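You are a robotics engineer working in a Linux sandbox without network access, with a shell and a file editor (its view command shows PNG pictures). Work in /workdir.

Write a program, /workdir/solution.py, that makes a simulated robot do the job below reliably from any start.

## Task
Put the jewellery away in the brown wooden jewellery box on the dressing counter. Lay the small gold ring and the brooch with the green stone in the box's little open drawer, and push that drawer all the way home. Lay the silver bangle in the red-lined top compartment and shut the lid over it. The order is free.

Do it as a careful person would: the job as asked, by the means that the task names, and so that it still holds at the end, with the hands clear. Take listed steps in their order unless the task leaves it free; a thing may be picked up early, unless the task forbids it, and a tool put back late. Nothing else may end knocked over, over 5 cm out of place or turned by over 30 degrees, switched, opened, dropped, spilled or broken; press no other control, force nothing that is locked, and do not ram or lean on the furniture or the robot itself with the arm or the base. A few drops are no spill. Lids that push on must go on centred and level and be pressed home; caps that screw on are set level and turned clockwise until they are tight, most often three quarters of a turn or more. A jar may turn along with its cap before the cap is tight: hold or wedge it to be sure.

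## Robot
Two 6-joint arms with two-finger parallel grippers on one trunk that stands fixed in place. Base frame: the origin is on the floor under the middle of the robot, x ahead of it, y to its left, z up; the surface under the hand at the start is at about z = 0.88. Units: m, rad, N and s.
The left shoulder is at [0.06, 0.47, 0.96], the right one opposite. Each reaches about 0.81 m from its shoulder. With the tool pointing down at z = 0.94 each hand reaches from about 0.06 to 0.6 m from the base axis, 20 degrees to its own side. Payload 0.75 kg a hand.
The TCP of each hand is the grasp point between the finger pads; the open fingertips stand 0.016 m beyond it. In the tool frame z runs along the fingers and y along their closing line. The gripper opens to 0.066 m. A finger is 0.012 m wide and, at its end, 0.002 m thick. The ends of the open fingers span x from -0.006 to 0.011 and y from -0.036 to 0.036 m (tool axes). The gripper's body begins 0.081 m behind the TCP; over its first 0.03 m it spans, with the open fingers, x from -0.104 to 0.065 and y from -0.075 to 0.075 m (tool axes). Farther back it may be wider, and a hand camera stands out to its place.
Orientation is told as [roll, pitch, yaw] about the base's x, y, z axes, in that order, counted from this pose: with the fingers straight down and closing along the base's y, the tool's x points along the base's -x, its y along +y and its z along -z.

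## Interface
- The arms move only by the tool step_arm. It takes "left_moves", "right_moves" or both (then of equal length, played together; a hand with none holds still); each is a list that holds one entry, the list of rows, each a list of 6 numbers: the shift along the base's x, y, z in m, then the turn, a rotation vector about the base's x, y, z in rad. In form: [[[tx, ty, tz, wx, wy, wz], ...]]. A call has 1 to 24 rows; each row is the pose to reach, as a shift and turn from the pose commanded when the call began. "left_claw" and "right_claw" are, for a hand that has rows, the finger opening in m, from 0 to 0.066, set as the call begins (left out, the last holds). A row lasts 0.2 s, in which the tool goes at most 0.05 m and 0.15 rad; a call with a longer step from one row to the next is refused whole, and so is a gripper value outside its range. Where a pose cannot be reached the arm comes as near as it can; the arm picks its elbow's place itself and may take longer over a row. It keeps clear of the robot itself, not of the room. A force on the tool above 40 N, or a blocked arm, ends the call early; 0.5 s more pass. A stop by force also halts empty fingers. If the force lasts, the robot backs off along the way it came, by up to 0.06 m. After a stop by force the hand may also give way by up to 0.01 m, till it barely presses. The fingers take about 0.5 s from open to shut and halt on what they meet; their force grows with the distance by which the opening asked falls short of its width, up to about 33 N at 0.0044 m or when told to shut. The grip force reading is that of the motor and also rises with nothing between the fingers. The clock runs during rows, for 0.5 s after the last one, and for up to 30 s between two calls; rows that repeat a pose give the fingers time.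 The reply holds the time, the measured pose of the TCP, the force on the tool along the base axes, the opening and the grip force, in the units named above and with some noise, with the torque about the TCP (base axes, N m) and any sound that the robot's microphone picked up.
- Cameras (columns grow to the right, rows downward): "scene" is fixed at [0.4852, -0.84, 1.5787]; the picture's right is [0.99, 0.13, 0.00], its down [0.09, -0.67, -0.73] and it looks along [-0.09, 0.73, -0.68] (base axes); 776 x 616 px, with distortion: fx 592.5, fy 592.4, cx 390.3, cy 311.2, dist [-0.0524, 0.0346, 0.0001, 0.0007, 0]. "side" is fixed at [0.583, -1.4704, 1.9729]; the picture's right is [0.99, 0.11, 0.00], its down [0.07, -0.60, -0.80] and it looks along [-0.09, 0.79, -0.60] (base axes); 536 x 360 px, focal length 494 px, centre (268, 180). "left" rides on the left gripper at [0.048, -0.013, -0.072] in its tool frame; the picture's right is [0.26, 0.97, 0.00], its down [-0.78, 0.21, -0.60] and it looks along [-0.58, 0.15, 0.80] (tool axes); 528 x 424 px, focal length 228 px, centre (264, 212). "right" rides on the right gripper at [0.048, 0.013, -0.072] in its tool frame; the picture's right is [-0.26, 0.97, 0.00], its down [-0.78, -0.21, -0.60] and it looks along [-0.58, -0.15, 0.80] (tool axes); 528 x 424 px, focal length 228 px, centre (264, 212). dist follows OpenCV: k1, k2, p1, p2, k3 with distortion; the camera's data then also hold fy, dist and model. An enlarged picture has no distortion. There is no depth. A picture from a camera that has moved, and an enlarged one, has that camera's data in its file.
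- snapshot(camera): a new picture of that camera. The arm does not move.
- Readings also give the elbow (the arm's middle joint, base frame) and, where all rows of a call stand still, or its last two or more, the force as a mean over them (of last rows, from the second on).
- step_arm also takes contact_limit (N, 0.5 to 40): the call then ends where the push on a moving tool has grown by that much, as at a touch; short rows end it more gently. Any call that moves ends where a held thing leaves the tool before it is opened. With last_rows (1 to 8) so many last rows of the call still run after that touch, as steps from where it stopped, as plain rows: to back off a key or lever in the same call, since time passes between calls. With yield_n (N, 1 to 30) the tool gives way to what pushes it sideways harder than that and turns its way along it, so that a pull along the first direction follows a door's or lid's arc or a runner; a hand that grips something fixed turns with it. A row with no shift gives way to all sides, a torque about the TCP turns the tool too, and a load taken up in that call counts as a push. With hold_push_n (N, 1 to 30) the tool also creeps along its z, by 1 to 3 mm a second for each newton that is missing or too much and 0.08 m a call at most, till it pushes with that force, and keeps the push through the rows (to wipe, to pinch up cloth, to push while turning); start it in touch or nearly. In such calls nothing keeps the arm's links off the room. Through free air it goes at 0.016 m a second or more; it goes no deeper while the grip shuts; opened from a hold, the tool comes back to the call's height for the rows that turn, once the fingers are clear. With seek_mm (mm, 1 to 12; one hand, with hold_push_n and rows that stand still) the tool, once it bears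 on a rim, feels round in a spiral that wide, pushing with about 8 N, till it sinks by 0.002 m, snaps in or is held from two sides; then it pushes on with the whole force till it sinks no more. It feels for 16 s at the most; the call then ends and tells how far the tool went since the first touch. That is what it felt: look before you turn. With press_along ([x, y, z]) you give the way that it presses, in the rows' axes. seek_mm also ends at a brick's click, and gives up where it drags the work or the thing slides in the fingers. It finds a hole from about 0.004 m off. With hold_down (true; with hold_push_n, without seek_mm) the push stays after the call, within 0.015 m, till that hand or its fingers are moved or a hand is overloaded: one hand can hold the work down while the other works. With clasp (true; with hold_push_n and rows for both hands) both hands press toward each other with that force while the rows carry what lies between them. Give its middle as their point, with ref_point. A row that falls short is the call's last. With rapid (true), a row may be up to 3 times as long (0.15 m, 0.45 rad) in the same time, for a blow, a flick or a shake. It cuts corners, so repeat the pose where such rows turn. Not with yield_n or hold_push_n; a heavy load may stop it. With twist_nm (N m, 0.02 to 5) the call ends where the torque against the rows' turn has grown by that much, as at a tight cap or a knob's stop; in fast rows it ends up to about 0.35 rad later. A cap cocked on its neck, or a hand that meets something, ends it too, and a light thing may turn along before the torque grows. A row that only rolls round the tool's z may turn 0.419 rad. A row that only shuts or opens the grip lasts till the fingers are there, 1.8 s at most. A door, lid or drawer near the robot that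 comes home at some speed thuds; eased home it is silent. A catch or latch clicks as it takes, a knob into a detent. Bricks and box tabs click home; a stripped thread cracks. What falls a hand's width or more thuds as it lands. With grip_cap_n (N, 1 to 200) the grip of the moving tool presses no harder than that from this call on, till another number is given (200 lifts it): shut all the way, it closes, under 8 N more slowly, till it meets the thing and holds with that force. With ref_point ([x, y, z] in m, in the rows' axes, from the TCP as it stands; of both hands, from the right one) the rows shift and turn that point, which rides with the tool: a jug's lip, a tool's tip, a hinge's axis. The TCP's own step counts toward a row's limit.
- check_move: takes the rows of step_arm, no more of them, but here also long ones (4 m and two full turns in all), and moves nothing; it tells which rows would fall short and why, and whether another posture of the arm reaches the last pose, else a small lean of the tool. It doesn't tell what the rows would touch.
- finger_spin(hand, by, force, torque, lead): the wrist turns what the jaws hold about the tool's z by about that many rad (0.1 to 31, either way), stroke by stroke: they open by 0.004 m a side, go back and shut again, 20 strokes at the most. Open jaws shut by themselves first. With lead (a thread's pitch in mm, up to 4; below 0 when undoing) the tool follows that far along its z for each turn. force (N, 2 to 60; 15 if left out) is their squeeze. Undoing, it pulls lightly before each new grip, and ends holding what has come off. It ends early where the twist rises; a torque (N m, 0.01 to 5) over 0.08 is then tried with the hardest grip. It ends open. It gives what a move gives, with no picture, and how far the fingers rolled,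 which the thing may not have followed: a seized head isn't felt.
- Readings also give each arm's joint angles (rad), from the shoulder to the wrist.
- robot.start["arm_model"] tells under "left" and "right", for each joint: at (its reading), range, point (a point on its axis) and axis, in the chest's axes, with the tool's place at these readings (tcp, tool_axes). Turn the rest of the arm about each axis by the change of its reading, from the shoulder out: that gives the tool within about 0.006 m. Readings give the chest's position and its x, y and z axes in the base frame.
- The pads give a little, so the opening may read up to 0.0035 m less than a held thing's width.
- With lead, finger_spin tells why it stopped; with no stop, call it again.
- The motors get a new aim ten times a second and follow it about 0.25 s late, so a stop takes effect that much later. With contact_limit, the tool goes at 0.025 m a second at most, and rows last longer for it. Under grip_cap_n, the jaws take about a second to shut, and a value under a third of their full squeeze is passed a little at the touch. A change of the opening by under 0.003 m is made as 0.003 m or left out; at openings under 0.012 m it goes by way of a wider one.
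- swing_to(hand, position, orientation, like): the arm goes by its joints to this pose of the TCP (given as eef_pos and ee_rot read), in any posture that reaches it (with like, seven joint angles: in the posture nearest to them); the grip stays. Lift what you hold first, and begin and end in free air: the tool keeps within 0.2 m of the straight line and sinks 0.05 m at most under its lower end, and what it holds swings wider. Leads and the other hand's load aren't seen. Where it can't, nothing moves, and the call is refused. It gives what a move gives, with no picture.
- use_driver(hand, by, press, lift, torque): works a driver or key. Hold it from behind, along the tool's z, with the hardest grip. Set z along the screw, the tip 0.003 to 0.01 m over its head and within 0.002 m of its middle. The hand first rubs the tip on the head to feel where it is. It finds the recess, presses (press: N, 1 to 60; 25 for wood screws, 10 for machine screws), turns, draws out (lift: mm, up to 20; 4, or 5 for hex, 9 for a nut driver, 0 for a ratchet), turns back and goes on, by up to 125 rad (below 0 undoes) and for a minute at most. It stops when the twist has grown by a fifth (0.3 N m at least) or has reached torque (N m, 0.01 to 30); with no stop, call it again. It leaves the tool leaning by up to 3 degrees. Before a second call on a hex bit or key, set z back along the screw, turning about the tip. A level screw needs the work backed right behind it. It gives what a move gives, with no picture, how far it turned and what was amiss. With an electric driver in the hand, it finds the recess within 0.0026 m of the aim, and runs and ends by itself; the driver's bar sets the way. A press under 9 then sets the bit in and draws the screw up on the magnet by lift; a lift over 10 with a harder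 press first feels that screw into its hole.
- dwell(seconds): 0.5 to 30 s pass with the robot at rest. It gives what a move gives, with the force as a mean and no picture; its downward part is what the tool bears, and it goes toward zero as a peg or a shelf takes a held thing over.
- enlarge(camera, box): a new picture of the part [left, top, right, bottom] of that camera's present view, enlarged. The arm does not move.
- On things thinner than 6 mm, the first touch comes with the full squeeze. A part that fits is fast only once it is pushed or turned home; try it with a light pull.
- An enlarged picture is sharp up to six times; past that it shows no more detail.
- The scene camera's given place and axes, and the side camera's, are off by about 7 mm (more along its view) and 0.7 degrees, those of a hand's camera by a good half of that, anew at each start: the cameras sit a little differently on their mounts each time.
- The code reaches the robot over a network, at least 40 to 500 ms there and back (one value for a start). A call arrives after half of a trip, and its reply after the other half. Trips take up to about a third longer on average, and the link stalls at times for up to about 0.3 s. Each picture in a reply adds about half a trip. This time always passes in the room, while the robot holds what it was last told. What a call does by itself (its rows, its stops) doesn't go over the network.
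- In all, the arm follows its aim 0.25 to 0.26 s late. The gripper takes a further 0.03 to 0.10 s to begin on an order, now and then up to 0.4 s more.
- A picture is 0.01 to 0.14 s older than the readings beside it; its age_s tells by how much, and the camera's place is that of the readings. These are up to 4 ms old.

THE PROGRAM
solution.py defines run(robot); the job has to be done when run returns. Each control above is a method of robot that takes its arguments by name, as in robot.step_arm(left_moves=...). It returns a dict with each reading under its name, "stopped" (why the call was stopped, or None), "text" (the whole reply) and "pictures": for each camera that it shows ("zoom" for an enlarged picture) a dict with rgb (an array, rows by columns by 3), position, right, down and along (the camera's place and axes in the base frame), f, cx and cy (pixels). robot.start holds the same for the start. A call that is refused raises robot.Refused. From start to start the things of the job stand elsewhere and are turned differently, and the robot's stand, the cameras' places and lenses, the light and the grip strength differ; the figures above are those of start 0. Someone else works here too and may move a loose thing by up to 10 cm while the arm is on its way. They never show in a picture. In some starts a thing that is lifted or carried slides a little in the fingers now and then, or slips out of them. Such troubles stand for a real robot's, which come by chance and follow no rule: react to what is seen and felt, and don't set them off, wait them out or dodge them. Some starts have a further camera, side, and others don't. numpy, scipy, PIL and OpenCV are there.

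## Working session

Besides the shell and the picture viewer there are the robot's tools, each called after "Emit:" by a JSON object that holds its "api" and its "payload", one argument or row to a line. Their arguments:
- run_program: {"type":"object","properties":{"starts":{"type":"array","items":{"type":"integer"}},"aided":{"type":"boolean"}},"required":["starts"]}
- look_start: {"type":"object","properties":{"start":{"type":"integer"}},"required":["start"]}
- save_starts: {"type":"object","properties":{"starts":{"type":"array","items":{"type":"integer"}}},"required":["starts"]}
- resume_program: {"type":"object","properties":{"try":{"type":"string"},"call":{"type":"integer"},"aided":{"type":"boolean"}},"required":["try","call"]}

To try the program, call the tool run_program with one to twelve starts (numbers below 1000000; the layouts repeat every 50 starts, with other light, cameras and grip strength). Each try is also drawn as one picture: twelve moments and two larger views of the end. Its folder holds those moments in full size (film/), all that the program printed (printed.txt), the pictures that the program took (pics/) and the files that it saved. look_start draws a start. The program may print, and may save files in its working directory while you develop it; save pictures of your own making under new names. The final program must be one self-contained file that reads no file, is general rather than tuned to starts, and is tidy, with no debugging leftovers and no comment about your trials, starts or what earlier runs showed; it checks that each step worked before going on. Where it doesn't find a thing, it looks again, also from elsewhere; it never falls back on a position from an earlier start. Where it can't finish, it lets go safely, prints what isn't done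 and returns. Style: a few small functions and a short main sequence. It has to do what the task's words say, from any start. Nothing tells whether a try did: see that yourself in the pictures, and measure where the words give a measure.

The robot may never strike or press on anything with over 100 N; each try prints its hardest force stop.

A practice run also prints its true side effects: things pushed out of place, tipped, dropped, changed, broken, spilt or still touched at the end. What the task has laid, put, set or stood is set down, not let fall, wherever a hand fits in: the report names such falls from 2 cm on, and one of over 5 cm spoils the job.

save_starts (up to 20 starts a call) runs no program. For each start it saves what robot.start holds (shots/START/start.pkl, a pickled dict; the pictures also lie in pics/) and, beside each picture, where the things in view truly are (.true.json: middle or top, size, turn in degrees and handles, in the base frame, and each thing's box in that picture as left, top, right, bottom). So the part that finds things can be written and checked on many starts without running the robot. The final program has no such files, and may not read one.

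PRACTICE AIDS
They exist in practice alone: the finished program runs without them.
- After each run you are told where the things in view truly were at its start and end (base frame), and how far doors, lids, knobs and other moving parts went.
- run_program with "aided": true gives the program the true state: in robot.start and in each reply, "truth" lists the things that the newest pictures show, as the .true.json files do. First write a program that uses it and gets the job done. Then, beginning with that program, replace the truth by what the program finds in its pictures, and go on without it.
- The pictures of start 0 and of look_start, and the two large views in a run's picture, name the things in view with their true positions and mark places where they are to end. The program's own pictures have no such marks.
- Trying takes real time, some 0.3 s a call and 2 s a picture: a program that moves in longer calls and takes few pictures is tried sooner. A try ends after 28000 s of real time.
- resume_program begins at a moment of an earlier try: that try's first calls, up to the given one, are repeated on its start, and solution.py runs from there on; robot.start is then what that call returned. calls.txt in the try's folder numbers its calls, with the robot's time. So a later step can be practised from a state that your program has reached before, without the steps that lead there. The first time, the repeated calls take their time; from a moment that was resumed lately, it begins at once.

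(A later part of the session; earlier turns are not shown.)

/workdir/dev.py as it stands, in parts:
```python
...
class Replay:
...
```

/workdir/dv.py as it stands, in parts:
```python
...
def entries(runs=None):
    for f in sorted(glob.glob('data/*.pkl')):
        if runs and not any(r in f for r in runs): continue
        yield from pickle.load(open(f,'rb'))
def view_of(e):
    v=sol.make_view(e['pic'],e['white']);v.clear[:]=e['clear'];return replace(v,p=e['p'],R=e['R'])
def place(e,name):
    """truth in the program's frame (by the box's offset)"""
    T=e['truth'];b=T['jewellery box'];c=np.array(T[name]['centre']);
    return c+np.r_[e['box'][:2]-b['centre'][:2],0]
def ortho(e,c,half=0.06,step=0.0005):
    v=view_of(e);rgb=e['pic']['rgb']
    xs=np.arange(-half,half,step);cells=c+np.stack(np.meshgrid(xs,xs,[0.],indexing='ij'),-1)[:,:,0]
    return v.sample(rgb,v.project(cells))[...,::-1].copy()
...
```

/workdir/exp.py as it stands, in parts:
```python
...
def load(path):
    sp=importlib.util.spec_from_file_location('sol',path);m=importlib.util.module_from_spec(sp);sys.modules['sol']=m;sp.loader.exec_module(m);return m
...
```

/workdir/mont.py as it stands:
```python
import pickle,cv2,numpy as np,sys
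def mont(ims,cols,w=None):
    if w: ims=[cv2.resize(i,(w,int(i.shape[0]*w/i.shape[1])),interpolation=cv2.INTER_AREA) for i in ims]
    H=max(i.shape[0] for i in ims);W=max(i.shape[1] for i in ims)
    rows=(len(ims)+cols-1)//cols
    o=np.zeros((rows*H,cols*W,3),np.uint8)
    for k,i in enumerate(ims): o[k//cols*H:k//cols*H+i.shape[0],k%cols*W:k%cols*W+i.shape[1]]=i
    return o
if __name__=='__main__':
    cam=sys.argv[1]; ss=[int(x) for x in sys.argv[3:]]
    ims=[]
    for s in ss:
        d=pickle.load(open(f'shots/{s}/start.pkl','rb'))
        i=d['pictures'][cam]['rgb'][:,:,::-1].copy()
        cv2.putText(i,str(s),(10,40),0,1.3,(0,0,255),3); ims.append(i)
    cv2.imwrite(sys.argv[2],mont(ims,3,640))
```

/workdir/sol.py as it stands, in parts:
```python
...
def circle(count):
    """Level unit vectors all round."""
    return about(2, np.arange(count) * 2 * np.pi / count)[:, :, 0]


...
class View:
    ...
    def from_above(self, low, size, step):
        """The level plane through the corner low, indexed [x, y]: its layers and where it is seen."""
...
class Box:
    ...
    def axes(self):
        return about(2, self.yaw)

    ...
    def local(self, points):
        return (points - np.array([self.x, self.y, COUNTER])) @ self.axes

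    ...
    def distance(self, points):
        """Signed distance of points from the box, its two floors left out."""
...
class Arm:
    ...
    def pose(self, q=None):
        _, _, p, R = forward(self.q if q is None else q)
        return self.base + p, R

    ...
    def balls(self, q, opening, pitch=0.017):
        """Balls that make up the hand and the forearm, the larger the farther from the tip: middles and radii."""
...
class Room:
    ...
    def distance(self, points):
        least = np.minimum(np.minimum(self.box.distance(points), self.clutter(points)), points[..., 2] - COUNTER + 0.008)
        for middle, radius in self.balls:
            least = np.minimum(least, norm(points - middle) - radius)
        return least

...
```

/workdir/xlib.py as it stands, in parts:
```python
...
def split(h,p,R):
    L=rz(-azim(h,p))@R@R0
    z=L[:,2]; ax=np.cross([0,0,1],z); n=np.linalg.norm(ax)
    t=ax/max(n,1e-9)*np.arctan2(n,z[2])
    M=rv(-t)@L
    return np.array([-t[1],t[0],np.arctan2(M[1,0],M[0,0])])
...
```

Emit:
{"api": "run_program", "payload": {
  "starts": [0,1,15,38,7,29],
  "aided": true
}}

```text
start 0: the program ran to its end; ended at 251 s after 181 calls; force stops 0; side effects: none; picture: runs/011_start0/film.png
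truly, at the start (base frame, m): ring middle [0.575, -0.395, 0.887], turned 180.0 degrees; jewel box drawer top [0.35, -0.015, 0.891], turned -46.0 degrees; brooch middle [0.552, -0.357, 0.887], turned -160.0 degrees; jewellery box drawer middle [0.35, -0.015, 0.895], slid to 0.06 (shut 0.0, open 0.06); bangle middle [0.56, -0.46, 0.888], turned 180.0 degrees; jewel box top [0.396, 0.03, 0.919], turned -46.0 degrees; jewellery box lid middle [0.43, 0.063, 1.0], turned to 85.0 degrees (shut 0.0, open 85.0); gel brush middle [0.522, -0.18, 0.888], turned -178.0 degrees; heated roller middle [0.57, 0.46, 0.91], turned 180.0 degrees; jewellery box middle [0.396, 0.03, 0.914], turned -46.0 degrees; nail tip card middle [0.568, -0.14, 0.885], turned -90.0 degrees; nail gel pot middle [0.59, -0.235, 0.891], turned 180.0 degrees; heated roller set switch middle [0.624, 0.451, 0.9], slid to -0.0 (shut 0.0, open 0.012); straightener arm middle [0.635, 0.59, 0.926], turned to -0.0 degrees (shut 0.0, open 8.0); heated roller middle [0.673, 0.467, 0.95], turned 180.0 degrees; heated roller middle [0.673, 0.415, 0.95], turned 180.0 degrees
truly, at the end (base frame, m): ring middle [0.379, 0.041, 0.894], turned -97.0 degrees; brooch middle [0.405, -0.002, 0.894], turned 140.0 degrees; jewellery box drawer middle [0.397, 0.031, 0.895], slid to 0.0 (shut 0.0, open 0.06); bangle middle [0.416, 0.021, 0.923], turned -121.0 degrees; jewel box top [0.4, 0.034, 0.919], turned -47.0 degrees; jewellery box lid middle [0.398, 0.032, 0.953], turned to -0.0 degrees (shut 0.0, open 85.0); toothpaste pump pump middle [0.565, -0.827, 1.027], slid to -0.0 (shut 0.0, open 0.012); rinse bowl middle [0.568, -0.645, 0.91], turned 180.0 degrees
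truly, parts that move: jewellery box drawer slides from 0 (shut) to 60 (open) mm: 60 at the start, -0 to 60 on the way, 0 at the end; jewellery box lid turns from 0 (shut) to 85 (open) degrees: 85 at the start, -0 to 85 on the way, -0 at the end; heated roller set switch slides from 0 (shut) to 12 (open) mm: -0 at the start, -0 to -0 on the way, -0 at the end; straightener arm turns from 0 (shut) to 8 (open) degrees: -0 at the start, -0 to -0 on the way, -0 at the end; heated roller set lid turns from 0 (shut) to 95 (open) degrees: -0 at the start, -0 to -0 on the way, -0 at the end; toothpaste pump pump slides from 0 (shut) to 12 (open) mm: -0 at the start, -0 to -0 on the way, -0 at the end; wax warmer dial turns from 0 (shut) to 120 (open) degrees: 0 at the start, 0 to 0 on the way, 0 at the end; wax warmer lid turns from 0 (shut) to 105 (open) degrees: -0 at the start, -0 to -0 on the way, -0 at the end
The jewellery is put away.

start 1: the program ran to its end; ended at 586 s after 318 calls; force stops 0; side effects: brooch was dropped, not set down; brooch was let fall 10 cm into its place; picture: runs/011_start1/film.png
truly, at the start (base frame, m): ring middle [0.575, -0.195, 0.887], turned 180.0 degrees; jewel box drawer top [0.298, 0.21, 0.891], turned -107.0 degrees; brooch middle [0.552, -0.157, 0.887], turned -160.0 degrees; jewellery box drawer middle [0.297, 0.21, 0.895], slid to 0.06 (shut 0.0, open 0.06); bangle middle [0.56, -0.26, 0.888], turned -180.0 degrees; jewel box top [0.359, 0.191, 0.919], turned -107.0 degrees; jewellery box lid middle [0.405, 0.177, 1.0], turned to 85.0 degrees (shut 0.0, open 85.0); jewellery box middle [0.359, 0.191, 0.914], turned -107.0 degrees; toothpaste pump pump middle [0.565, -0.627, 1.027], slid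 to -0.0 (shut 0.0, open 0.012); rinse bowl middle [0.568, -0.445, 0.91], turned -180.0 degrees; wax pot middle [0.565, 0.23, 0.908], turned -90.0 degrees; toothpaste pump middle [0.57, -0.63, 0.943], turned -120.0 degrees; night guard middle [0.582, -0.555, 0.885], turned -100.0 degrees; gel brush middle [0.522, 0.02, 0.888], turned -178.0 degrees; nail tip card middle [0.568, 0.06, 0.885], turned -90.0 degrees; face cloth middle [0.564, 0.42, 0.886], its own corners [[0.611, 0.521, 0.883], [0.61, 0.52, 0.889], [0.602, 0.323, 0.889], [0.608, 0.322, 0.883]], 54% lying open
truly, at the end (base frame, m): ring middle [0.581, -0.187, 0.887], turned 180.0 degrees; jewel box drawer top [0.298, 0.21, 0.891], turned -107.0 degrees; brooch middle [0.287, 0.022, 0.883], turned 161.0 degrees; jewellery box drawer middle [0.297, 0.21, 0.895], slid to 0.06 (shut 0.0, open 0.06); bangle middle [0.358, 0.174, 0.923], turned -121.0 degrees; jewel box top [0.359, 0.191, 0.919], turned -107.0 degrees; jewellery box lid middle [0.405, 0.177, 1.0], turned to 85.0 degrees (shut 0.0, open 85.0); toothpaste pump pump middle [0.565, -0.627, 1.027], slid to -0.0 (shut 0.0, open 0.012); toothpaste pump middle [0.57, -0.63, 0.943], turned -120.0 degrees
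truly, parts that move: jewellery box drawer slides from 0 (shut) to 60 (open) mm: 60 at the start, 60 to 60 on the way, 60 at the end; jewellery box lid turns from 0 (shut) to 85 (open) degrees: 85 at the start, 85 to 85 on the way, 85 at the end; toothpaste pump pump slides from 0 (shut) to 12 (open) mm: -0 at the start, -0 to -0 on the way, -0 at the end; wax warmer dial turns from 0 (shut) to 120 (open) degrees: 0 at the start, 0 to 0 on the way, 0 at the end; nail lamp button slides from 0 (shut) to 3 (open) mm: -0 at the start, -0 to -0 on the way, -0 at the end; wax warmer lid turns from 0 (shut) to 105 (open) degrees: -0 at the start, -0 to -0 on the way, -0 at the end; ultrasonic start button slides from 0 (shut) to 3 (open) mm: -0 at the start, -0 to -0 on the way, -0 at the end; ultrasonic cleaner lid turns from 0 (shut) to 105 (open) degrees: -0 at the start, -0 to -0 on the way, -0 at the end
Trouble: the left arm was stopped: stopped in row 14 (left hand): the held thing left the tool; the commanded pose is now the measured one.
Trouble: the brooch is not where it was.
Trouble: the brooch is not where it was.
Trouble: the brooch is not where it was.
Trouble: the brooch is not where it was.
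Trouble: the brooch is not where it was.
Not done: lay the brooch in the box; lay the ring in the box; shut the lid; shut the drawer.

start 15: the program ran to its end; ended at 406 s after 305 calls; force stops 2, the hardest at 45 N; side effects: none; picture: runs/011_start15/film.png
truly, at the start (base frame, m): ring middle [0.525, -0.295, 0.887], turned 180.0 degrees; jewel box drawer top [0.289, 0.097, 0.891], turned -180.0 degrees; brooch middle [0.502, -0.257, 0.887], turned -160.0 degrees; jewellery box drawer middle [0.289, 0.097, 0.895], slid to 0.06 (shut 0.0, open 0.06); bangle middle [0.51, -0.36, 0.888], turned 180.0 degrees; jewel box top [0.289, 0.033, 0.919], turned -180.0 degrees; jewellery box lid middle [0.289, -0.015, 1.0], turned to 85.0 degrees (shut 0.0, open 85.0); toothpaste pump pump middle [0.515, -0.727, 1.027], slid to -0.0 (shut 0.0, open 0.012); heated roller middle [0.52, 0.56, 0.91], turned 180.0 degrees; toothpaste pump middle [0.52, -0.73, 0.943], turned -120.0 degrees; face cloth middle [0.515, 0.32, 0.886], its own corners [[0.562, 0.421, 0.883], [0.56, 0.419, 0.889], [0.553, 0.223, 0.889], [0.558, 0.222, 0.883]], 54% lying open; heated roller middle [0.623, 0.463, 0.95], turned 180.0 degrees; heated roller set switch middle [0.574, 0.551, 0.9], slid to -0.0 (shut 0.0, open 0.012); heated roller middle [0.623, 0.515, 0.95], turned 180.0 degrees; rinse bowl middle [0.518, -0.545, 0.91], turned 180.0 degrees; heated roller middle [0.623, 0.567, 0.95], turned 180.0 degrees
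truly, at the end (base frame, m): ring middle [0.523, -0.292, 0.887], turned 180.0 degrees; jewel box drawer top [0.289, 0.095, 0.891], turned -180.0 degrees; brooch middle [0.501, -0.254, 0.887], turned -160.0 degrees; jewellery box drawer middle [0.289, 0.096, 0.895], slid to 0.0598 (shut 0.0, open 0.06); bangle middle [0.28, -0.095, 0.884], turned -38.0 degrees; jewel box top [0.29, 0.031, 0.919], turned -180.0 degrees; jewellery box lid middle [0.29, 0.034, 0.953], turned to -0.0 degrees (shut 0.0, open 85.0); toothpaste pump pump middle [0.515, -0.727, 1.027], slid to -0.0 (shut 0.0, open 0.012); toothpaste pump middle [0.52, -0.73, 0.943], turned -120.0 degrees; rinse bowl middle [0.518, -0.545, 0.91], turned 180.0 degrees; night guard middle [0.532, -0.656, 0.885], turned -100.0 degrees
truly, parts that move: jewellery box drawer slides from 0 (shut) to 60 (open) mm: 60 at the start, 59.8 to 60 on the way, 59.8 at the end; jewellery box lid turns from 0 (shut) to 85 (open) degrees: 85 at the start, -0 to 85 on the way, -0 at the end; toothpaste pump pump slides from 0 (shut) to 12 (open) mm: -0 at the start, -0 to -0 on the way, -0 at the end; heated roller set switch slides from 0 (shut) to 12 (open) mm: -0 at the start, -0 to -0 on the way, -0 at the end; heated roller set lid turns from 0 (shut) to 95 (open) degrees: -0 at the start, -0 to -0 on the way, -0 at the end; wax warmer dial turns from 0 (shut) to 120 (open) degrees: 0 at the start, 0 to 0 on the way, 0 at the end; nail lamp button slides from 0 (shut) to 3 (open) mm: -0 at the start, -0 to -0 on the way, -0 at the end; wax warmer lid turns from 0 (shut) to 105 (open) degrees: -0 at the start, -0 to -0 on the way, -0 at the end
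Trouble: the bangle is not where it was.
Trouble: the left arm was stopped: stopped in row 3 (left hand): the force on the tool passed its limit at 40 N (the readings are from after the stop); the commanded pose is now the measured one.
Trouble: the fingers do not get round the bangle.
Trouble: the left hand does not see the box where it was.
Trouble: the fingers do not get round the bangle.
Trouble: the right arm was stopped: stopped in row 4 (right hand): the force on the tool passed its limit at 45 N (the readings are from after the stop); the commanded pose is now the measured one.
Trouble: a hand is not empty.
Not done: lay the bangle in the box; lay the brooch in the box; lay the ring in the box; shut the lid; shut the drawer.

start 38: the program ran to its end; ended at 568 s after 389 calls; force stops 1, the hardest at 40 N; side effects: none; picture: runs/011_start38/film.png
truly, at the start (base frame, m): ring middle [0.575, -0.395, 0.887], turned 180.0 degrees; jewel box drawer top [0.34, 0.071, 0.891], turned -169.0 degrees; brooch middle [0.552, -0.357, 0.887], turned -160.0 degrees; jewellery box drawer middle [0.34, 0.071, 0.895], slid to 0.06 (shut 0.0, open 0.06); bangle middle [0.56, -0.46, 0.888], turned 180.0 degrees; jewel box top [0.352, 0.008, 0.919], turned -169.0 degrees; jewellery box lid middle [0.361, -0.039, 1.0], turned to 85.0 degrees (shut 0.0, open 85.0); jewellery box middle [0.352, 0.008, 0.914], turned -169.0 degrees; gel brush middle [0.522, -0.18, 0.888], turned -178.0 degrees; heated roller middle [0.57, 0.46, 0.91], turned 180.0 degrees; nail tip card middle [0.568, -0.14, 0.885], turned -90.0 degrees; nail gel pot middle [0.59, -0.235, 0.891], turned 180.0 degrees; straightener arm middle [0.635, 0.59, 0.926], turned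 to -0.0 degrees (shut 0.0, open 8.0); heated roller middle [0.673, 0.467, 0.95], turned 180.0 degrees; heated roller middle [0.673, 0.415, 0.95], turned 180.0 degrees; wax pot middle [0.565, 0.03, 0.908], turned -90.0 degrees
truly, at the end (base frame, m): ring middle [0.383, 0.01, 0.894], turned -79.0 degrees; brooch middle [0.321, 0.002, 0.894], turned -104.0 degrees; jewellery box drawer middle [0.356, -0.011, 0.895], slid to 0.0 (shut 0.0, open 0.06); bangle middle [0.343, -0.016, 0.923], turned 180.0 degrees; jewel box top [0.357, -0.016, 0.919], turned -167.0 degrees; jewellery box lid middle [0.356, -0.013, 0.953], turned to -0.0 degrees (shut 0.0, open 85.0); toothpaste pump pump middle [0.565, -0.827, 1.027], slid to -0.0 (shut 0.0, open 0.012); rinse bowl middle [0.568, -0.645, 0.91], turned 180.0 degrees; hair dryer filter grille middle [0.56, 0.762, 0.924], turned to -0.0 degrees (shut 0.0, open 110.0)
truly, parts that move: jewellery box drawer slides from 0 (shut) to 60 (open) mm: 60 at the start, -0 to 60 on the way, 0 at the end; jewellery box lid turns from 0 (shut) to 85 (open) degrees: 85 at the start, -0 to 85 on the way, -0 at the end; straightener arm turns from 0 (shut) to 8 (open) degrees: -0 at the start, -0 to -0 on the way, -0 at the end; toothpaste pump pump slides from 0 (shut) to 12 (open) mm: -0 at the start, -0 to -0 on the way, -0 at the end; heated roller set lid turns from 0 (shut) to 95 (open) degrees: -0 at the start, -0 to -0 on the way, -0 at the end; wax warmer dial turns from 0 (shut) to 120 (open) degrees: 0 at the start, 0 to 0 on the way, 0 at the end; wax warmer lid turns from 0 (shut) to 105 (open) degrees: -0 at the start, -0 to -0 on the way, -0 at the end; ultrasonic cleaner lid turns from 0 (shut) to 105 (open) degrees: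 -0 at the start, -0 to -0 on the way, -0 at the end
Trouble: the right arm was stopped: stopped in row 2 (right hand): the force on the tool passed its limit at 40 N (the readings are from after the stop); the commanded pose is now the measured one.
Trouble: the ring is not where it was.
Trouble: the fingers do not get round the ring.
The jewellery is put away.

start 7: the program ran to its end; ended at 486 s after 279 calls; force stops 0; side effects: none; picture: runs/011_start7/film.png
truly, at the start (base frame, m): ring middle [0.525, -0.245, 0.887], turned 180.0 degrees; jewel box drawer top [0.371, 0.172, 0.891], turned 106.0 degrees; brooch middle [0.502, -0.207, 0.887], turned -160.0 degrees; jewellery box drawer middle [0.372, 0.172, 0.895], slid to 0.06 (shut 0.0, open 0.06); bangle middle [0.51, -0.31, 0.888], turned -180.0 degrees; jewel box top [0.31, 0.154, 0.919], turned 106.0 degrees; jewellery box lid middle [0.264, 0.141, 1.0], turned to 85.0 degrees (shut 0.0, open 85.0); jewellery box middle [0.31, 0.154, 0.914], turned 106.0 degrees; toothpaste pump pump middle [0.515, -0.677, 1.027], slid to -0.0 (shut 0.0, open 0.012); rinse bowl middle [0.518, -0.495, 0.91], turned -180.0 degrees; wax pot middle [0.515, 0.18, 0.908], turned -90.0 degrees; toothpaste pump middle [0.52, -0.68, 0.943], turned -120.0 degrees; gel brush middle [0.472, -0.03, 0.888], turned -178.0 degrees; night guard middle [0.532, -0.605, 0.885], turned -100.0 degrees; nail tip card middle [0.518, 0.01, 0.885], turned -90.0 degrees; wax warmer dial middle [0.572, 0.18, 0.91], turned to 0.0 degrees (shut 0.0, open 120.0)
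truly, at the end (base frame, m): ring middle [0.316, 0.188, 0.894], turned 56.0 degrees; jewel box drawer top [0.31, 0.154, 0.891], turned 108.0 degrees; brooch middle [0.332, 0.14, 0.894], turned 65.0 degrees; jewellery box drawer middle [0.31, 0.154, 0.895], slid to 0.0 (shut 0.0, open 0.06); bangle middle [0.303, 0.154, 0.923], turned 99.0 degrees; jewel box top [0.306, 0.153, 0.919], turned 108.0 degrees; jewellery box lid middle [0.309, 0.154, 0.953], turned to -0.0 degrees (shut 0.0, open 85.0); toothpaste pump pump middle [0.515, -0.677, 1.027], slid to -0.0 (shut 0.0, open 0.012); toothpaste pump middle [0.52, -0.68, 0.943], turned -120.0 degrees; rinse bowl middle [0.518, -0.495, 0.91], turned -180.0 degrees; night guard middle [0.532, -0.605, 0.885], turned -100.0 degrees
truly, parts that move: jewellery box drawer slides from 0 (shut) to 60 (open) mm: 60 at the start, -0 to 60 on the way, 0 at the end; jewellery box lid turns from 0 (shut) to 85 (open) degrees: 85 at the start, -0 to 85 on the way, -0 at the end; toothpaste pump pump slides from 0 (shut) to 12 (open) mm: -0 at the start, -0 to -0 on the way, -0 at the end; wax warmer dial turns from 0 (shut) to 120 (open) degrees: 0 at the start, 0 to 0 on the way, 0 at the end; wax warmer lid turns from 0 (shut) to 105 (open) degrees: -0 at the start, -0 to -0 on the way, -0 at the end; nail lamp button slides from 0 (shut) to 3 (open) mm: -0 at the start, -0 to -0 on the way, -0 at the end; ultrasonic cleaner lid turns from 0 (shut) to 105 (open) degrees: -0 at the start, -0 to -0 on the way, -0 at the end; ultrasonic start button slides from 0 (shut) to 3 (open) mm: -0 at the start, -0 to -0 on the way, -0 at the end
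The jewellery is put away.

start 29: the program ran to its end; ended at 460 s after 291 calls; force stops 0; side effects: gold ring is still touched; gold ring was dropped, not set down; ring was let fall 11 cm into its place; picture: runs/011_start29/film.png
truly, at the start (base frame, m): ring middle [0.525, -0.145, 0.887], turned 180.0 degrees; jewel box drawer top [0.274, 0.176, 0.891], turned -128.0 degrees; brooch middle [0.502, -0.107, 0.887], turned -160.0 degrees; jewellery box drawer middle [0.273, 0.176, 0.895], slid to 0.06 (shut 0.0, open 0.06); bangle middle [0.51, -0.21, 0.888], turned -180.0 degrees; jewel box top [0.324, 0.136, 0.919], turned -128.0 degrees; jewellery box lid middle [0.362, 0.106, 1.0], turned to 85.0 degrees (shut 0.0, open 85.0); jewellery box middle [0.324, 0.136, 0.914], turned -128.0 degrees; toothpaste pump pump middle [0.515, -0.577, 1.027], slid to -0.0 (shut 0.0, open 0.012); toothpaste pump middle [0.52, -0.58, 0.943], turned -120.0 degrees; rinse bowl middle [0.518, -0.395, 0.91], turned -180.0 degrees; wax pot middle [0.515, 0.28, 0.908], turned -90.0 degrees; gel brush middle [0.472, 0.07, 0.888], turned -178.0 degrees; nail tip card middle [0.518, 0.11, 0.885], turned -90.0 degrees; night guard middle [0.532, -0.505, 0.885], turned -100.0 degrees; wax warmer dial middle [0.572, 0.28, 0.91], turned to 0.0 degrees (shut 0.0, open 120.0)
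truly, at the end (base frame, m): ring middle [0.17, -0.102, 0.836], turned 41.0 degrees; jewel box drawer top [0.274, 0.176, 0.891], turned -128.0 degrees; brooch middle [0.275, 0.198, 0.894], turned 177.0 degrees; jewellery box drawer middle [0.273, 0.176, 0.895], slid to 0.06 (shut 0.0, open 0.06); bangle middle [0.315, 0.122, 0.923], turned -167.0 degrees; jewel box top [0.324, 0.136, 0.919], turned -128.0 degrees; jewellery box lid middle [0.362, 0.106, 1.0], turned to 85.0 degrees (shut 0.0, open 85.0); toothpaste pump pump middle [0.515, -0.577, 1.027], slid to -0.0 (shut 0.0, open 0.012); toothpaste pump middle [0.52, -0.58, 0.943], turned -120.0 degrees; face cloth middle [0.514, 0.47, 0.886], its own corners [[0.561, 0.571, 0.883], [0.56, 0.57, 0.889], [0.552, 0.373, 0.889], [0.558, 0.372, 0.883]], 54% lying open
truly, parts that move: jewellery box drawer slides from 0 (shut) to 60 (open) mm: 60 at the start, 60 to 60 on the way, 60 at the end; jewellery box lid turns from 0 (shut) to 85 (open) degrees: 85 at the start, 85 to 85 on the way, 85 at the end; toothpaste pump pump slides from 0 (shut) to 12 (open) mm: -0 at the start, -0 to -0 on the way, -0 at the end; wax warmer dial turns from 0 (shut) to 120 (open) degrees: 0 at the start, 0 to 0 on the way, 0 at the end; wax warmer lid turns from 0 (shut) to 105 (open) degrees: -0 at the start, -0 to -0 on the way, -0 at the end; nail lamp button slides from 0 (shut) to 3 (open) mm: -0 at the start, -0 to -0 on the way, -0 at the end; ultrasonic start button slides from 0 (shut) to 3 (open) mm: -0 at the start, -0 to -0 on the way, -0 at the end; ultrasonic cleaner lid turns from 0 (shut) to 105 (open) degrees: -0 at the start, -0 to -0 on the way, -0 at the end
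Trouble: the right arm was stopped: stopped in row 24 (right hand): the held thing left the tool; the commanded pose is now the measured one.
Trouble: the fingers missed the ring.
Trouble: the ring is not where it was.
Trouble: the ring is not where it was.
Trouble: the ring is not where it was.
Trouble: the fingers met nothing.
Not done: lay the ring in the box; shut the lid; shut the drawer.
```

```bash
cd /workdir
grep -n -B12 -A8 'held thing left' runs/011_start1/trace.txt | cut -c1-170; grep -B7 -A8 'held thing left' runs/011_start29/trace.txt | cut -c1-170
```

```text
121-115 174.6     mv l 1 tip [305.9  -5.2 890.8] e [-1.7 -0.4  1.1] F [ 0. -0.  4.] bear -4.5 bend 1.00
122-116 175.5     mv l 1 tip [306.   -5.9 887.7] e [-1.7 -1.1  1. ] F [-1.  0.  4.] bear -4.8 bend 1.00
123-117 176.4     mv l 1 tip [307.4  -5.2 884.4] e [-0.2 -0.4  0.7] F [-1.  1.  6.] bear -3.8 bend 1.00
124-118 177.2     mv l 1 tip [308.9  -5.9 882.6] e [ 1.3 -1.1  2. ] F [ 0. -5.  6.] bear -2.6 bend 1.00
125-119 178.1     mv l 1 tip [309.2  -5.6 882. ] e [ 1.5 -0.8  4.4] F [  4. -10.  12.] bear 4.2 bend 1.01
126-119 178.1   feel off [ 0.   0.  -0.6]
127-120 178.9     mv l 1 tip [309.1  -5.5 882.1] e [-0.1  0.1  0.1] F [-10.  17.  -1.] bear -10.8 bend 1.01
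128-121 178.9   sight brooch [ 0.7 -0.2  0. ] [(0.98, [308, -4, 884])] T [314.  -3. 883.] tilt 0 
129-122 180.4     grip 0.033 33.0
130-123 181.9     mv l 1 tip [311.4  -4.6 915.9] e [ 1.2  0.3 -1.2] F [-1.  2. -9.] bear -17.1 bend 0.94
131-123 181.9 took [ 0.9  0.  -2.5] 0.033
132-123 181.9 LAY left [273.3 194.6 891. ] local [80. 20. 11.] (yaw -15 roll 0 pitch -7) askew 0
133:124 188.0 TROUBLE in send the left arm was stopped: stopped in row 14 (left hand): the held thing left the tool; the commanded pose is now the measured one
134-125 189.2     mv l 1 tip [ 290.    67.  1075.3] e [ 1.1 -2.4  9.2] F [ -9.  12. -11.] bear -15.7 bend 1.03
135-126 193.3     mv l 4 tip [ 188.6  630.7 1145.7] e [-2.2 -3.8 16.4] F [6. 6. 9.] bear -18.9 bend 1.57
136-127 193.3 box [355.7 189.9] yaw 163.2 drawer 59.2 lid 85.0 share 0.95 T [359. 191.] 163.0 0.06 85.0
137-129 202.9     mv l 4 tip [276.3  75.2 994.4] e [ 1.  -2.3 13.3] F [ 1. -2.  4.] bear -4.8 bend 1.17
138-130 202.9   cand brooch [] T [287.  22. 883.]
139-130 202.9   cand ring [(0.09, [292, 16, 882])] T [ 581. -187.  887.]
140-131 209.4     mv l 4 tip [ 188.5  630.9 1147.1] e [-2.3 -3.7 17.8] F [7. 6. 8.] bear -20.3 bend 1.56
141-134 215.3     mv r 4 tip [ 564.7 -224.2  983.6] e [ 2.9  2.1 -0.9] F [-19.  -6.  -4.] bear -11.6 bend 0.97
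180 266.9   feel off [0.  0.  0.3]
181 267.7     mv r 1 tip [ 521.6 -124.1  890. ] e [ 0.1  0.  -0. ] F [18. 12. 11.] bear 4.6 bend 0.75
182 267.7   sight ring [0.1 0.3 0. ] [(0.98, [521, -125, 892])] T [ 525. -137.  887.] tilt 0 
183 269.1     grip 0.0223 29.2
184 270.6     mv r 1 tip [ 523.9 -123.3  924.8] e [ 1.6  1.8 -0.2] F [-1. -1. -9.] bear -15.9 bend 0.65
184 270.6 took [ 0.9  0.  -2.5] 0.0223
184 270.6 LAY right [254.   0. 880.] local [-38.7 153.8   0. ] (yaw 90 roll 0 pitch -8) askew 1
185 277.2 TROUBLE in send the right arm was stopped: stopped in row 24 (right hand): the held thing left the tool; the commanded pose is now the measured one
186 278.7     mv r 1 tip [ 221.3  -37.8 1000.1] e [ 0.6  2.3 12.1] F [ 0.  0. -8.] bear -17.6 bend 1.07
187 283.3     mv r 4 tip [ 188.7 -619.9 1144.2] e [-1.5  5.  14.5] F [ 6. -6.  9.] bear -19.5 bend 1.58
188 283.3 box [320.5 144.3] yaw 141.1 drawer 58.6 lid 85.0 share 0.84 T [324. 136.] 142.0 0.06 85.0
190 289.8     mv r 4 tip [236.6 -58.1 996.6] e [ 1.6  0.3 16.5] F [ -8. -15.  -4.] bear -13.3 bend 1.24
191 289.8   cand ring [(0.98, [173, -91, 882])] T [ 170. -101.  836.]
192 289.8   sight ring [-0.2 -0.2  0. ] [(0.94, [172, -91, 885])] T [ 170. -102.  836.] tilt 180 
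192 289.8   cost take the ring 4.8
193 295.7     mv r 4 tip [ 187.7 -619.2 1145.3] e [-2.5  5.7 15.7] F [ 6. -7.  9.] bear -20.0 bend 1.58
```

```bash
cd /workdir; awk '$1>=130 && $1<=200' runs/011_start1/trace.txt | grep -v 'cand ring' | cut -c1-150 | grep -v ' mv . 4' | head -42
```

```text
130 202.9   cand brooch [] T [287.  22. 883.]
135 215.3   cand brooch [] T [287.  22. 883.]
138 218.4   cand brooch [] T [287.  22. 883.]
142 227.7   cand brooch [] T [287.  22. 883.]
145 231.5   see_box l [0.92] dtip [0.  0.8 0.4] [355.7 189.5] yaw 163.2 drawer 60.0 lid 85.0 T [359. 191.] 163.0 0.06 85.0
145 231.5   cand brooch [] T [287.  22. 883.]
149 239.4   cand brooch [] T [287.  22. 883.]
152 242.7   cand brooch [] T [287.  22. 883.]
155 245.9   cand brooch [(0.74, [290, 14, 882])] T [287.  22. 883.]
156 245.9   sight brooch [ 1.5 -0.6  0. ] [(0.63, [291, 14, 885])] T [287.  22. 883.] tilt 180 
157 254.2 TAKE left brooch [291.3  14.  882. ] 0.0 (yaw 165 roll 0 pitch -7)
161 264.2   sight brooch None [] T [287.  22. 883.] tilt 180 
161 264.2 TROUBLE in take the brooch is not where it was
162 265.7     mv l 1 tip [292.3  10.1 980. ] e [ 0.8 -2.3 12.6] F [-14.  27.  -9.] bear -15.2 bend 0.50
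165 274.0 box [355.7 189.9] yaw 163.2 drawer 59.2 lid 85.0 share 0.95 T [359. 191.] 163.0 0.06 85.0
168 282.2   cand brooch [] T [287.  22. 883.]
173 293.8   cand brooch [] T [287.  22. 883.]
176 296.8   cand brooch [] T [287.  22. 883.]
180 306.0   cand brooch [] T [287.  22. 883.]
183 309.4   see_box l [0.93] dtip [0.  0.4 0.5] [355.7 189.6] yaw 163.2 drawer 60.0 lid 85.0 T [359. 191.] 163.0 0.06 85.0
183 309.4   cand brooch [] T [287.  22. 883.]
187 317.1   cand brooch [] T [287.  22. 883.]
190 320.3   cand brooch [] T [287.  22. 883.]
193 323.5   cand brooch [(0.59, [290, 14, 882])] T [287.  22. 883.]
194 323.5   sight brooch [ 1.3 -0.8  0. ] [(0.57, [291, 14, 885])] T [287.  22. 883.] tilt 180 
195 331.8 TAKE left brooch [291.2  13.7 882. ] 0.0 (yaw 165 roll 0 pitch -7)
199 341.5   sight brooch None [] T [287.  22. 883.] tilt 180 
199 341.5 TROUBLE in take the brooch is not where it was
200 343.0     mv l 1 tip [289.4  14.  975.2] e [-2.2  0.7 10.4] F [-14.  24.  -9.] bear -15.5 bend 0.57
```

```bash
cd /workdir; grep -v ' mv \|cand [rb][ir][no]' runs/011_start15/trace.txt | cut -c1-165 | head -64
```

```text
  5   6.1 box [290.6  19.7] yaw 90.0 drawer 60.0 lid 85.0 share 0.87
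  9  14.3   see_box r [0.72] dtip [ -4.7 -10.3  10.6] [290.6  19.8] yaw 89.7 drawer 59.7 lid 85.0 T [289.  33.] 90.0 0.06 85.0
 12  19.3   cand bangle [(0.98, [505, -372, 882]), (0.15, [489, -256, 882])] T [ 510. -360.  888.]
 13  19.3   sight bangle [1.1 3.3 0. ] [(0.98, [506, -368, 886])] T [ 510. -360.  888.] tilt 0 
 13  19.3   cost take the bangle 9.2
 13  19.3 TAKE right bangle [ 505.6 -368.4  882. ] 32.0 (yaw -135 roll 0 pitch 0)
 16  26.1   sight bangle [-1.  -2.9  0. ] [(0.96, [505, -371, 886])] T [ 510. -360.  888.] tilt 0 
 18  27.2   sight bangle [0.7 1.5 0. ] [(0.77, [505, -370, 886])] T [ 510. -360.  888.] tilt 0 
 20  28.8   feel off [ 0.  0. 13.]
 22  29.6   sight bangle [1.6 3.3 0. ] [(0.73, [507, -366, 900])] T [ 511. -360.  888.] tilt 0 
 26  32.4   sight bangle [-0.4 -1.8  0. ] [(0.92, [506, -368, 900])] T [ 511. -360.  888.] tilt 0 
 31  36.6   feel off [0.  0.  0.1]
 33  37.4   sight bangle [1.5 2.5 0. ] [(0.73, [508, -366, 900])] T [ 511. -360.  888.] tilt 0 
 34  38.7     grip 0.007 33.1
 35  40.0 took [ 1.8 32.  -4.7] 0.007
 35  40.0 LAY right [ 268. -125.  880.] local [-144.9   21.9    0. ] (yaw -90 roll 0 pitch 0) askew 0
 38  47.7   feel off [ 0.   0.  10.2]
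 45  55.5   cand bangle [(0.57, [264, -127, 882])] T [ 265. -116.  884.]
 46  55.5   sight bangle [-0.8 -1.3  0. ] [(0.71, [263, -128, 886])] T [ 265. -116.  884.] tilt 0 
 50  67.2   see_box l [0.92] dtip [ 5.  -4.  -1.6] [290.4  20.1] yaw 90.3 drawer 59.7 lid 85.0 T [289.  33.] 90.0 0.06 85.0
 50  67.2 TAKE left bangle [ 263.  -128.3  882. ] -32.0 (yaw 135 roll 0 pitch 30)
 54  77.5   sight bangle None [(0.23, [263, -125, 886])] T [ 265. -116.  884.] tilt 0 
 54  77.5 TROUBLE in take the bangle is not where it was
 58  90.0 box [290.6  19.5] yaw 90.0 drawer 60.0 lid 85.0 share 0.86 T [289.  33.] 90.0 0.06 85.0
 61  95.2   cand bangle [(0.6, [261, -127, 882])] T [ 265. -116.  884.]
 62  95.2   sight bangle [ 0.9 -2.   0. ] [(0.73, [262, -129, 886])] T [ 265. -116.  884.] tilt 0 
 63 101.2 TAKE left bangle [ 261.8 -128.8  882. ] -32.0 (yaw 135 roll 0 pitch 22)
 67 111.6   sight bangle [2. 2. 0.] [(0.5, [264, -127, 886])] T [ 265. -116.  884.] tilt 0 
 69 112.7   sight bangle [1.6 0.7 0. ] [(0.56, [265, -126, 886])] T [ 265. -116.  884.] tilt 0 
 74 116.6   feel off [0.  0.  2.2]
 76 117.4   sight bangle [0.3 1.5 0. ] [(0.39, [266, -125, 889])] T [ 265. -116.  884.] tilt 0 
 77 118.7     grip 0.0075 32.5
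 78 120.0 took [ -2.1 -32.   -3.6] 0.0075
 78 120.0 LAY left [310.6  19.5 919. ] local [  0. -20.  39.] (yaw 90 roll 0 pitch 22) askew 0
 81 136.7 HEARD heard: thud
 82 136.7   sight bangle [-0.9 -2.5  0. ] [(0.67, [-1, -2, 0])] T [308.  26. 980.] tilt 2 
 82 136.7   see_box l [0.24, 0.0, 0.96] dtip [ 0.8  0.4 -2.3] [291.7  19.8] yaw 90.6 drawer 60.0 lid 0.1 T [289.  31.] 90.0 0.0598 -0.0
 84 138.9   sight bangle [-1.6 -1.9  0. ] [(0.75, [-2, -2, 0])] T [307.  28. 962.] tilt 1 
 84 138.9   see_box l [1.0] dtip [-0.1  0.3  0.4] [291.8  19.7] yaw 90.5 drawer 60.0 lid 0.0 T [289.  31.] 90.0 0.0598 -0.0
 88 144.2 TROUBLE in send the left arm was stopped: stopped in row 3 (left hand): the force on the tool passed its limit at 40 N (the readings are from after the sto
 89 145.3 LAY left [393. 250. 880.] local [ 229.4 -103.2    0. ] (yaw 60 roll 0 pitch 22) askew 0
 97 157.9   feel off [0.  0.  0.5]
103 165.2 box [323.8  47.2] yaw 179.5 drawer 59.3 lid 0.0 share 0.63 T [289.  31.] 90.0 0.0598 -0.0
103 165.2 box [323.8  47.2] yaw 179.5 drawer 59.3 lid 0.0 share 0.63 T [289.  31.] 90.0 0.0598 -0.0
103 165.2 box [305.4  52.7] yaw 231.4 drawer 60.0 lid 85.0 share 0.27 T [289.  31.] 90.0 0.0598 -0.0
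103 165.2 box [321.3  47.8] yaw 182.1 drawer 30.0 lid 0.0 share 0.67 T [289.  31.] 90.0 0.0598 -0.0
106 172.2   cand bangle [(0.54, [389, 248, 882])] T [388. 259. 884.]
107 172.2   sight bangle [0.6 2.4 0. ] [(0.71, [389, 250, 886])] T [388. 259. 884.] tilt 0 
107 172.2   cost take the bangle 13.1
107 172.2 TAKE left bangle [389.4 250.3 882. ] 32.0 (yaw -135 roll 0 pitch -30)
110 180.2   sight bangle [0.6 2.1 0. ] [(0.67, [390, 252, 886])] T [388. 259. 884.] tilt 0 
113 182.3   sight bangle [-1.1 -1.7  0. ] [(0.74, [389, 251, 886])] T [388. 259. 884.] tilt 0 
119 187.0   feel off [ 0.  0. -1.]
121 187.7   sight bangle [0.9 5.3 0. ] [(0.54, [390, 256, 886])] T [388. 259. 884.] tilt 0 
124 189.6   sight bangle [-0.5 -5.3  0. ] [(0.74, [389, 251, 886])] T [388. 259. 884.] tilt 0 
128 192.0   sight bangle [-0.1 -1.   0. ] [(0.73, [389, 250, 886])] T [388. 259. 884.] tilt 0 
134 196.9   feel off [0.  0.  0.2]
136 197.8   sight bangle [0.3 5.8 0. ] [(0.59, [390, 256, 886])] T [388. 259. 884.] tilt 0 
140 200.4   sight bangle [-0.1 -1.9  0. ] [(0.72, [390, 254, 886])] T [388. 259. 884.] tilt 0 
146 205.2   feel off [ 0.   0.  -0.3]
148 206.2   sight bangle [0.7 2.5 0. ] [(0.53, [390, 256, 885])] T [388. 259. 884.] tilt 0 
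149 207.3 TROUBLE in take the fingers do not get round the bangle
152 213.8 box [321.3  47.6] yaw 182.1 drawer 30.0 lid 0.0 share 0.65 T [289.  31.] 90.0 0.0598 -0.0
152 213.8 box [321.3  47.6] yaw 182.1 drawer 30.0 lid 0.0 share 0.65 T [289.  31.] 90.0 0.0598 -0.0
```

```bash
cd /workdir; (python ds.py 011_start15 011_start0 011_start7 > o1.txt 2>&1 &) ; python ds.py 011_start1 011_start38 011_start29 2>&1 | tail -5; sleep 20; cat o1.txt; awk '$1>=78 && $1<=82' runs/011_start15/trace.txt | cut -c1-150; ls runs/011_start15/film | head -20
```

```text
Trouble: the ring is not where it was.
Trouble: the ring is not where it was.
Trouble: the fingers met nothing.
Not done: lay the ring in the box; shut the lid; shut the drawer.
011_start29 60
Trouble: the bangle is not where it was.
Trouble: the left arm was stopped: stopped in row 3 (left hand): the force on the tool passed its limit at 40 N (the readings are from after the stop); the commanded pose is now the measured one.
Trouble: the fingers do not get round the bangle.
Trouble: the left hand does not see the box where it was.
Trouble: the fingers do not get round the bangle.
Trouble: the right arm was stopped: stopped in row 4 (right hand): the force on the tool passed its limit at 45 N (the readings are from after the stop); the commanded pose is now the measured one.
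Trouble: a hand is not empty.
Not done: lay the bangle in the box; lay the brooch in the box; lay the ring in the box; shut the lid; shut the drawer.
011_start15 58
The jewellery is put away.
011_start0 36
The jewellery is put away.
011_start7 51
 78 120.0     mv l 1 tip [ 243.7 -151.6  913.3] e [ 0.1  0.3 -8.3] F [ -2.   6. -10.] bear -16.8 bend 0.55
 78 120.0 took [ -2.1 -32.   -3.6] 0.0075
 78 120.0 LAY left [310.6  19.5 919. ] local [  0. -20.  39.] (yaw 90 roll 0 pitch 22) askew 0
 81 136.7 HEARD heard: thud
 81 136.7     mv l 4 tip [279.6  15.8 982.1] e [ 1.  -0.4  1. ] F [ 3. -3.  4.] bear -4.8 bend 1.36
 82 136.7   sight bangle [-0.9 -2.5  0. ] [(0.67, [-1, -2, 0])] T [308.  26. 980.] tilt 2 
 82 136.7   see_box l [0.24, 0.0, 0.96] dtip [ 0.8  0.4 -2.3] [291.7  19.8] yaw 90.6 drawer 60.0 lid 0.1 T [289.  31.] 90.0 0.0598 -0.0
00_0s.png
01_14s.png
02_46s.png
03_69s.png
04_90s.png
05_114s.png
06_161s.png
07_196s.png
08_239s.png
09_292s.png
10_362s.png
11_406s.png
```

View /workdir/runs/011_start15/film.png

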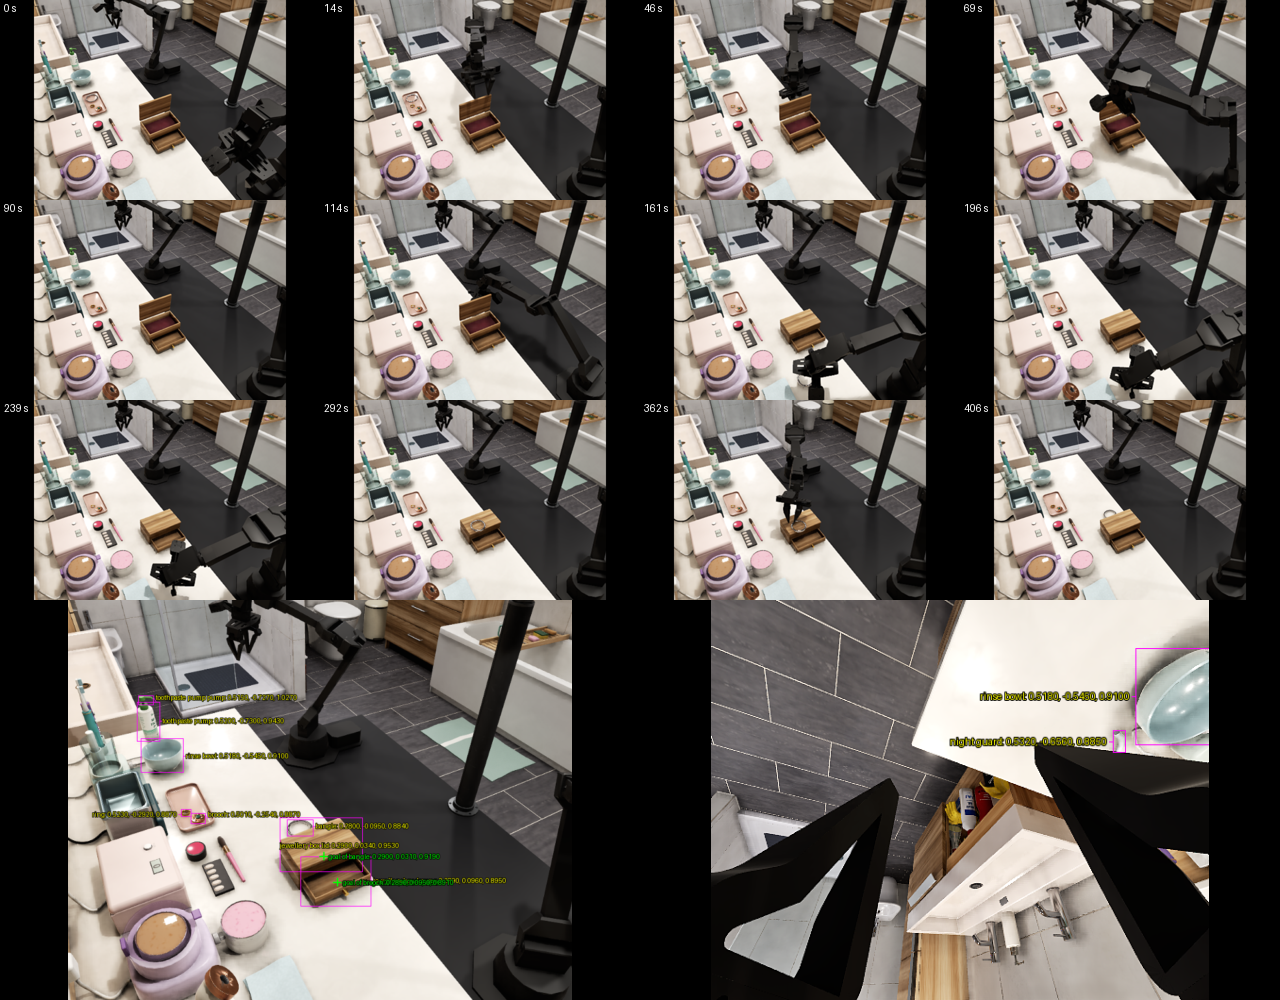

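```bash
cd /workdir; cat > t21.py <<'E'
import sys,exp,dev,numpy as np
run,n=sys.argv[1],int(sys.argv[2])
sol=exp.load(f'/workdir/runs/{run}/sol_used.py');r=dev.Replay(run);fp=sol.find_path
np.set_printoptions(precision=0,suppress=True,linewidth=200)
def f(arm,room,goal):
    p=fp(arm,room,goal)
    if r.n==n:
        kn=np.r_[[arm.q],p];q=np.array([np.interp(np.linspace(0,4,25),range(5),k) for k in kn.T]).T
        pts,rad=arm.balls(q,arm.opening,0.01);d=room.box.distance(pts);tip,R=arm.pose(q)
        for i in range(len(q)):
            rim=tip[i]+(arm.load.middle+arm.load.kind.radius*sol.circle(36)@arm.load.axes.T)@R[i].T if arm.load else tip[i][None]
            j=(d[i]-rad).argmin()
            if i%2==0 or min((d[i]-rad).min(),room.box.distance(rim).min()-.01)<0.012: print(i,tip[i]*1e3,'loc',room.box.local(tip[i])*1e3,'hand',j,len(rad),'%.0f'%(1e3*(d[i]-rad)[j]),'rim %.0f'%(1e3*room.box.distance(rim).min()),'q',(q[i]*100))
        raise dev.End
    return p
sol.find_path=f
try: sol.run(r)
except dev.End: pass
for k in range(n+1,n+4): print(k,r.c[k][0],[l for l in r.c[k][2]['text'].split('\n') if 'heard' in l or 'eef_pos' in l and 'left' in l])
E
python t21.py 011_start15 78
```

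```text
Trouble: the bangle is not where it was.
0 [ 244. -152.  913.] loc [-171.   47.   33.] hand 72 117 8 rim 62 q [-136.  104.   55.   22.  122.  253.]
2 [ 253. -205.  947.] loc [-224.   38.   67.] hand 109 117 19 rim 100 q [-136.  103.   55.   25.   94.  213.]
4 [ 253. -249.  994.] loc [-268.   37.  114.] hand 109 117 22 rim 100 q [-137.  102.   56.   28.   65.  173.]
6 [ 245. -280. 1051.] loc [-299.   45.  171.] hand 109 117 25 rim 100 q [-137.  101.   56.   31.   36.  134.]
8 [ 262. -276. 1053.] loc [-295.   28.  173.] hand 109 117 21 rim 100 q [-134.  101.   55.   27.   36.  100.]
10 [ 279. -271. 1054.] loc [-291.   12.  174.] hand 109 117 18 rim 100 q [-131.  101.   55.   23.   36.   67.]
12 [ 295. -267. 1055.] loc [-286.   -5.  175.] hand 109 117 18 rim 100 q [-129.  101.   54.   19.   36.   34.]
14 [ 299. -216. 1231.] loc [-236.   -9.  351.] hand 107 117 38 rim 100 q [-125.   78.   51.    8.   43.  -14.]
16 [ 283. -129. 1392.] loc [-149.    8.  512.] hand 107 117 38 rim 100 q [-121.   54.   47.   -2.   50.  -62.]
18 [ 244.  -11. 1527.] loc [-31.  46. 647.] hand 107 117 38 rim 100 q [-118.   31.   44.  -12.   57. -110.]
20 [ 289.  -72. 1338.] loc [-92.   1. 458.] hand 107 117 38 rim 100 q [-113.   34.   75.  -16.   72. -157.]
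22 [ 303.  -59. 1145.] loc [-79. -12. 265.] hand 107 117 38 rim 93 q [-109.   38.  106.  -19.   88. -205.]
23 [ 295.  -28. 1058.] loc [-48.  -5. 178.] hand 9 117 -3 rim 8 q [-106.   40.  121.  -21.   95. -229.]
24 [279.  16. 981.] loc [ -3.  12. 101.] hand 97 117 18 rim 9 q [-104.   41.  137.  -23.  103. -253.]
79 step_arm ['left_eef_pos: [0.2724, -0.2497, 1.0579]']
80 step_arm ['left_eef_pos: [0.2433, 0.0033, 1.5053]']
81 step_arm ['left_eef_pos: [0.2753, 0.0299, 0.9976]', 'heard: thud']
```

```bash
cd /workdir
python - <<'E'
import dv,numpy as np,cv2
from mont import mont
ims=[]
for run,name,ns in(('011_start15','bangle',(45,46,54,67,76,110,113,121,124,136)),('011_start1','brooch',(130,155,156,161,193)),('011_start29','ring',(191,192,201))):
    for e in dv.entries([run+'.']):
        if e['n'] in ns:
            c=dv.place(e,name);h={'bangle':.055,'brooch':0.035,'ring':0.03}[name];c[2]=max(c[2],.883)
            im=dv.ortho(e,c,h,h/100);v=dv.view_of(e);m=v.from_above(c-[h,h,0],(2*h,2*h),h/100)[1][:len(im),:len(im)]
            im[~m,2]=im[~m,2]//2+100
            cv2.putText(im,'%s:%d'%(e['run'][9:],e['n']),(2,12),0,0.42,(0,160,0),1);ims.append(im)
cv2.imwrite('v/o.png',mont(ims,6))
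E
```

```text
(no output)
```

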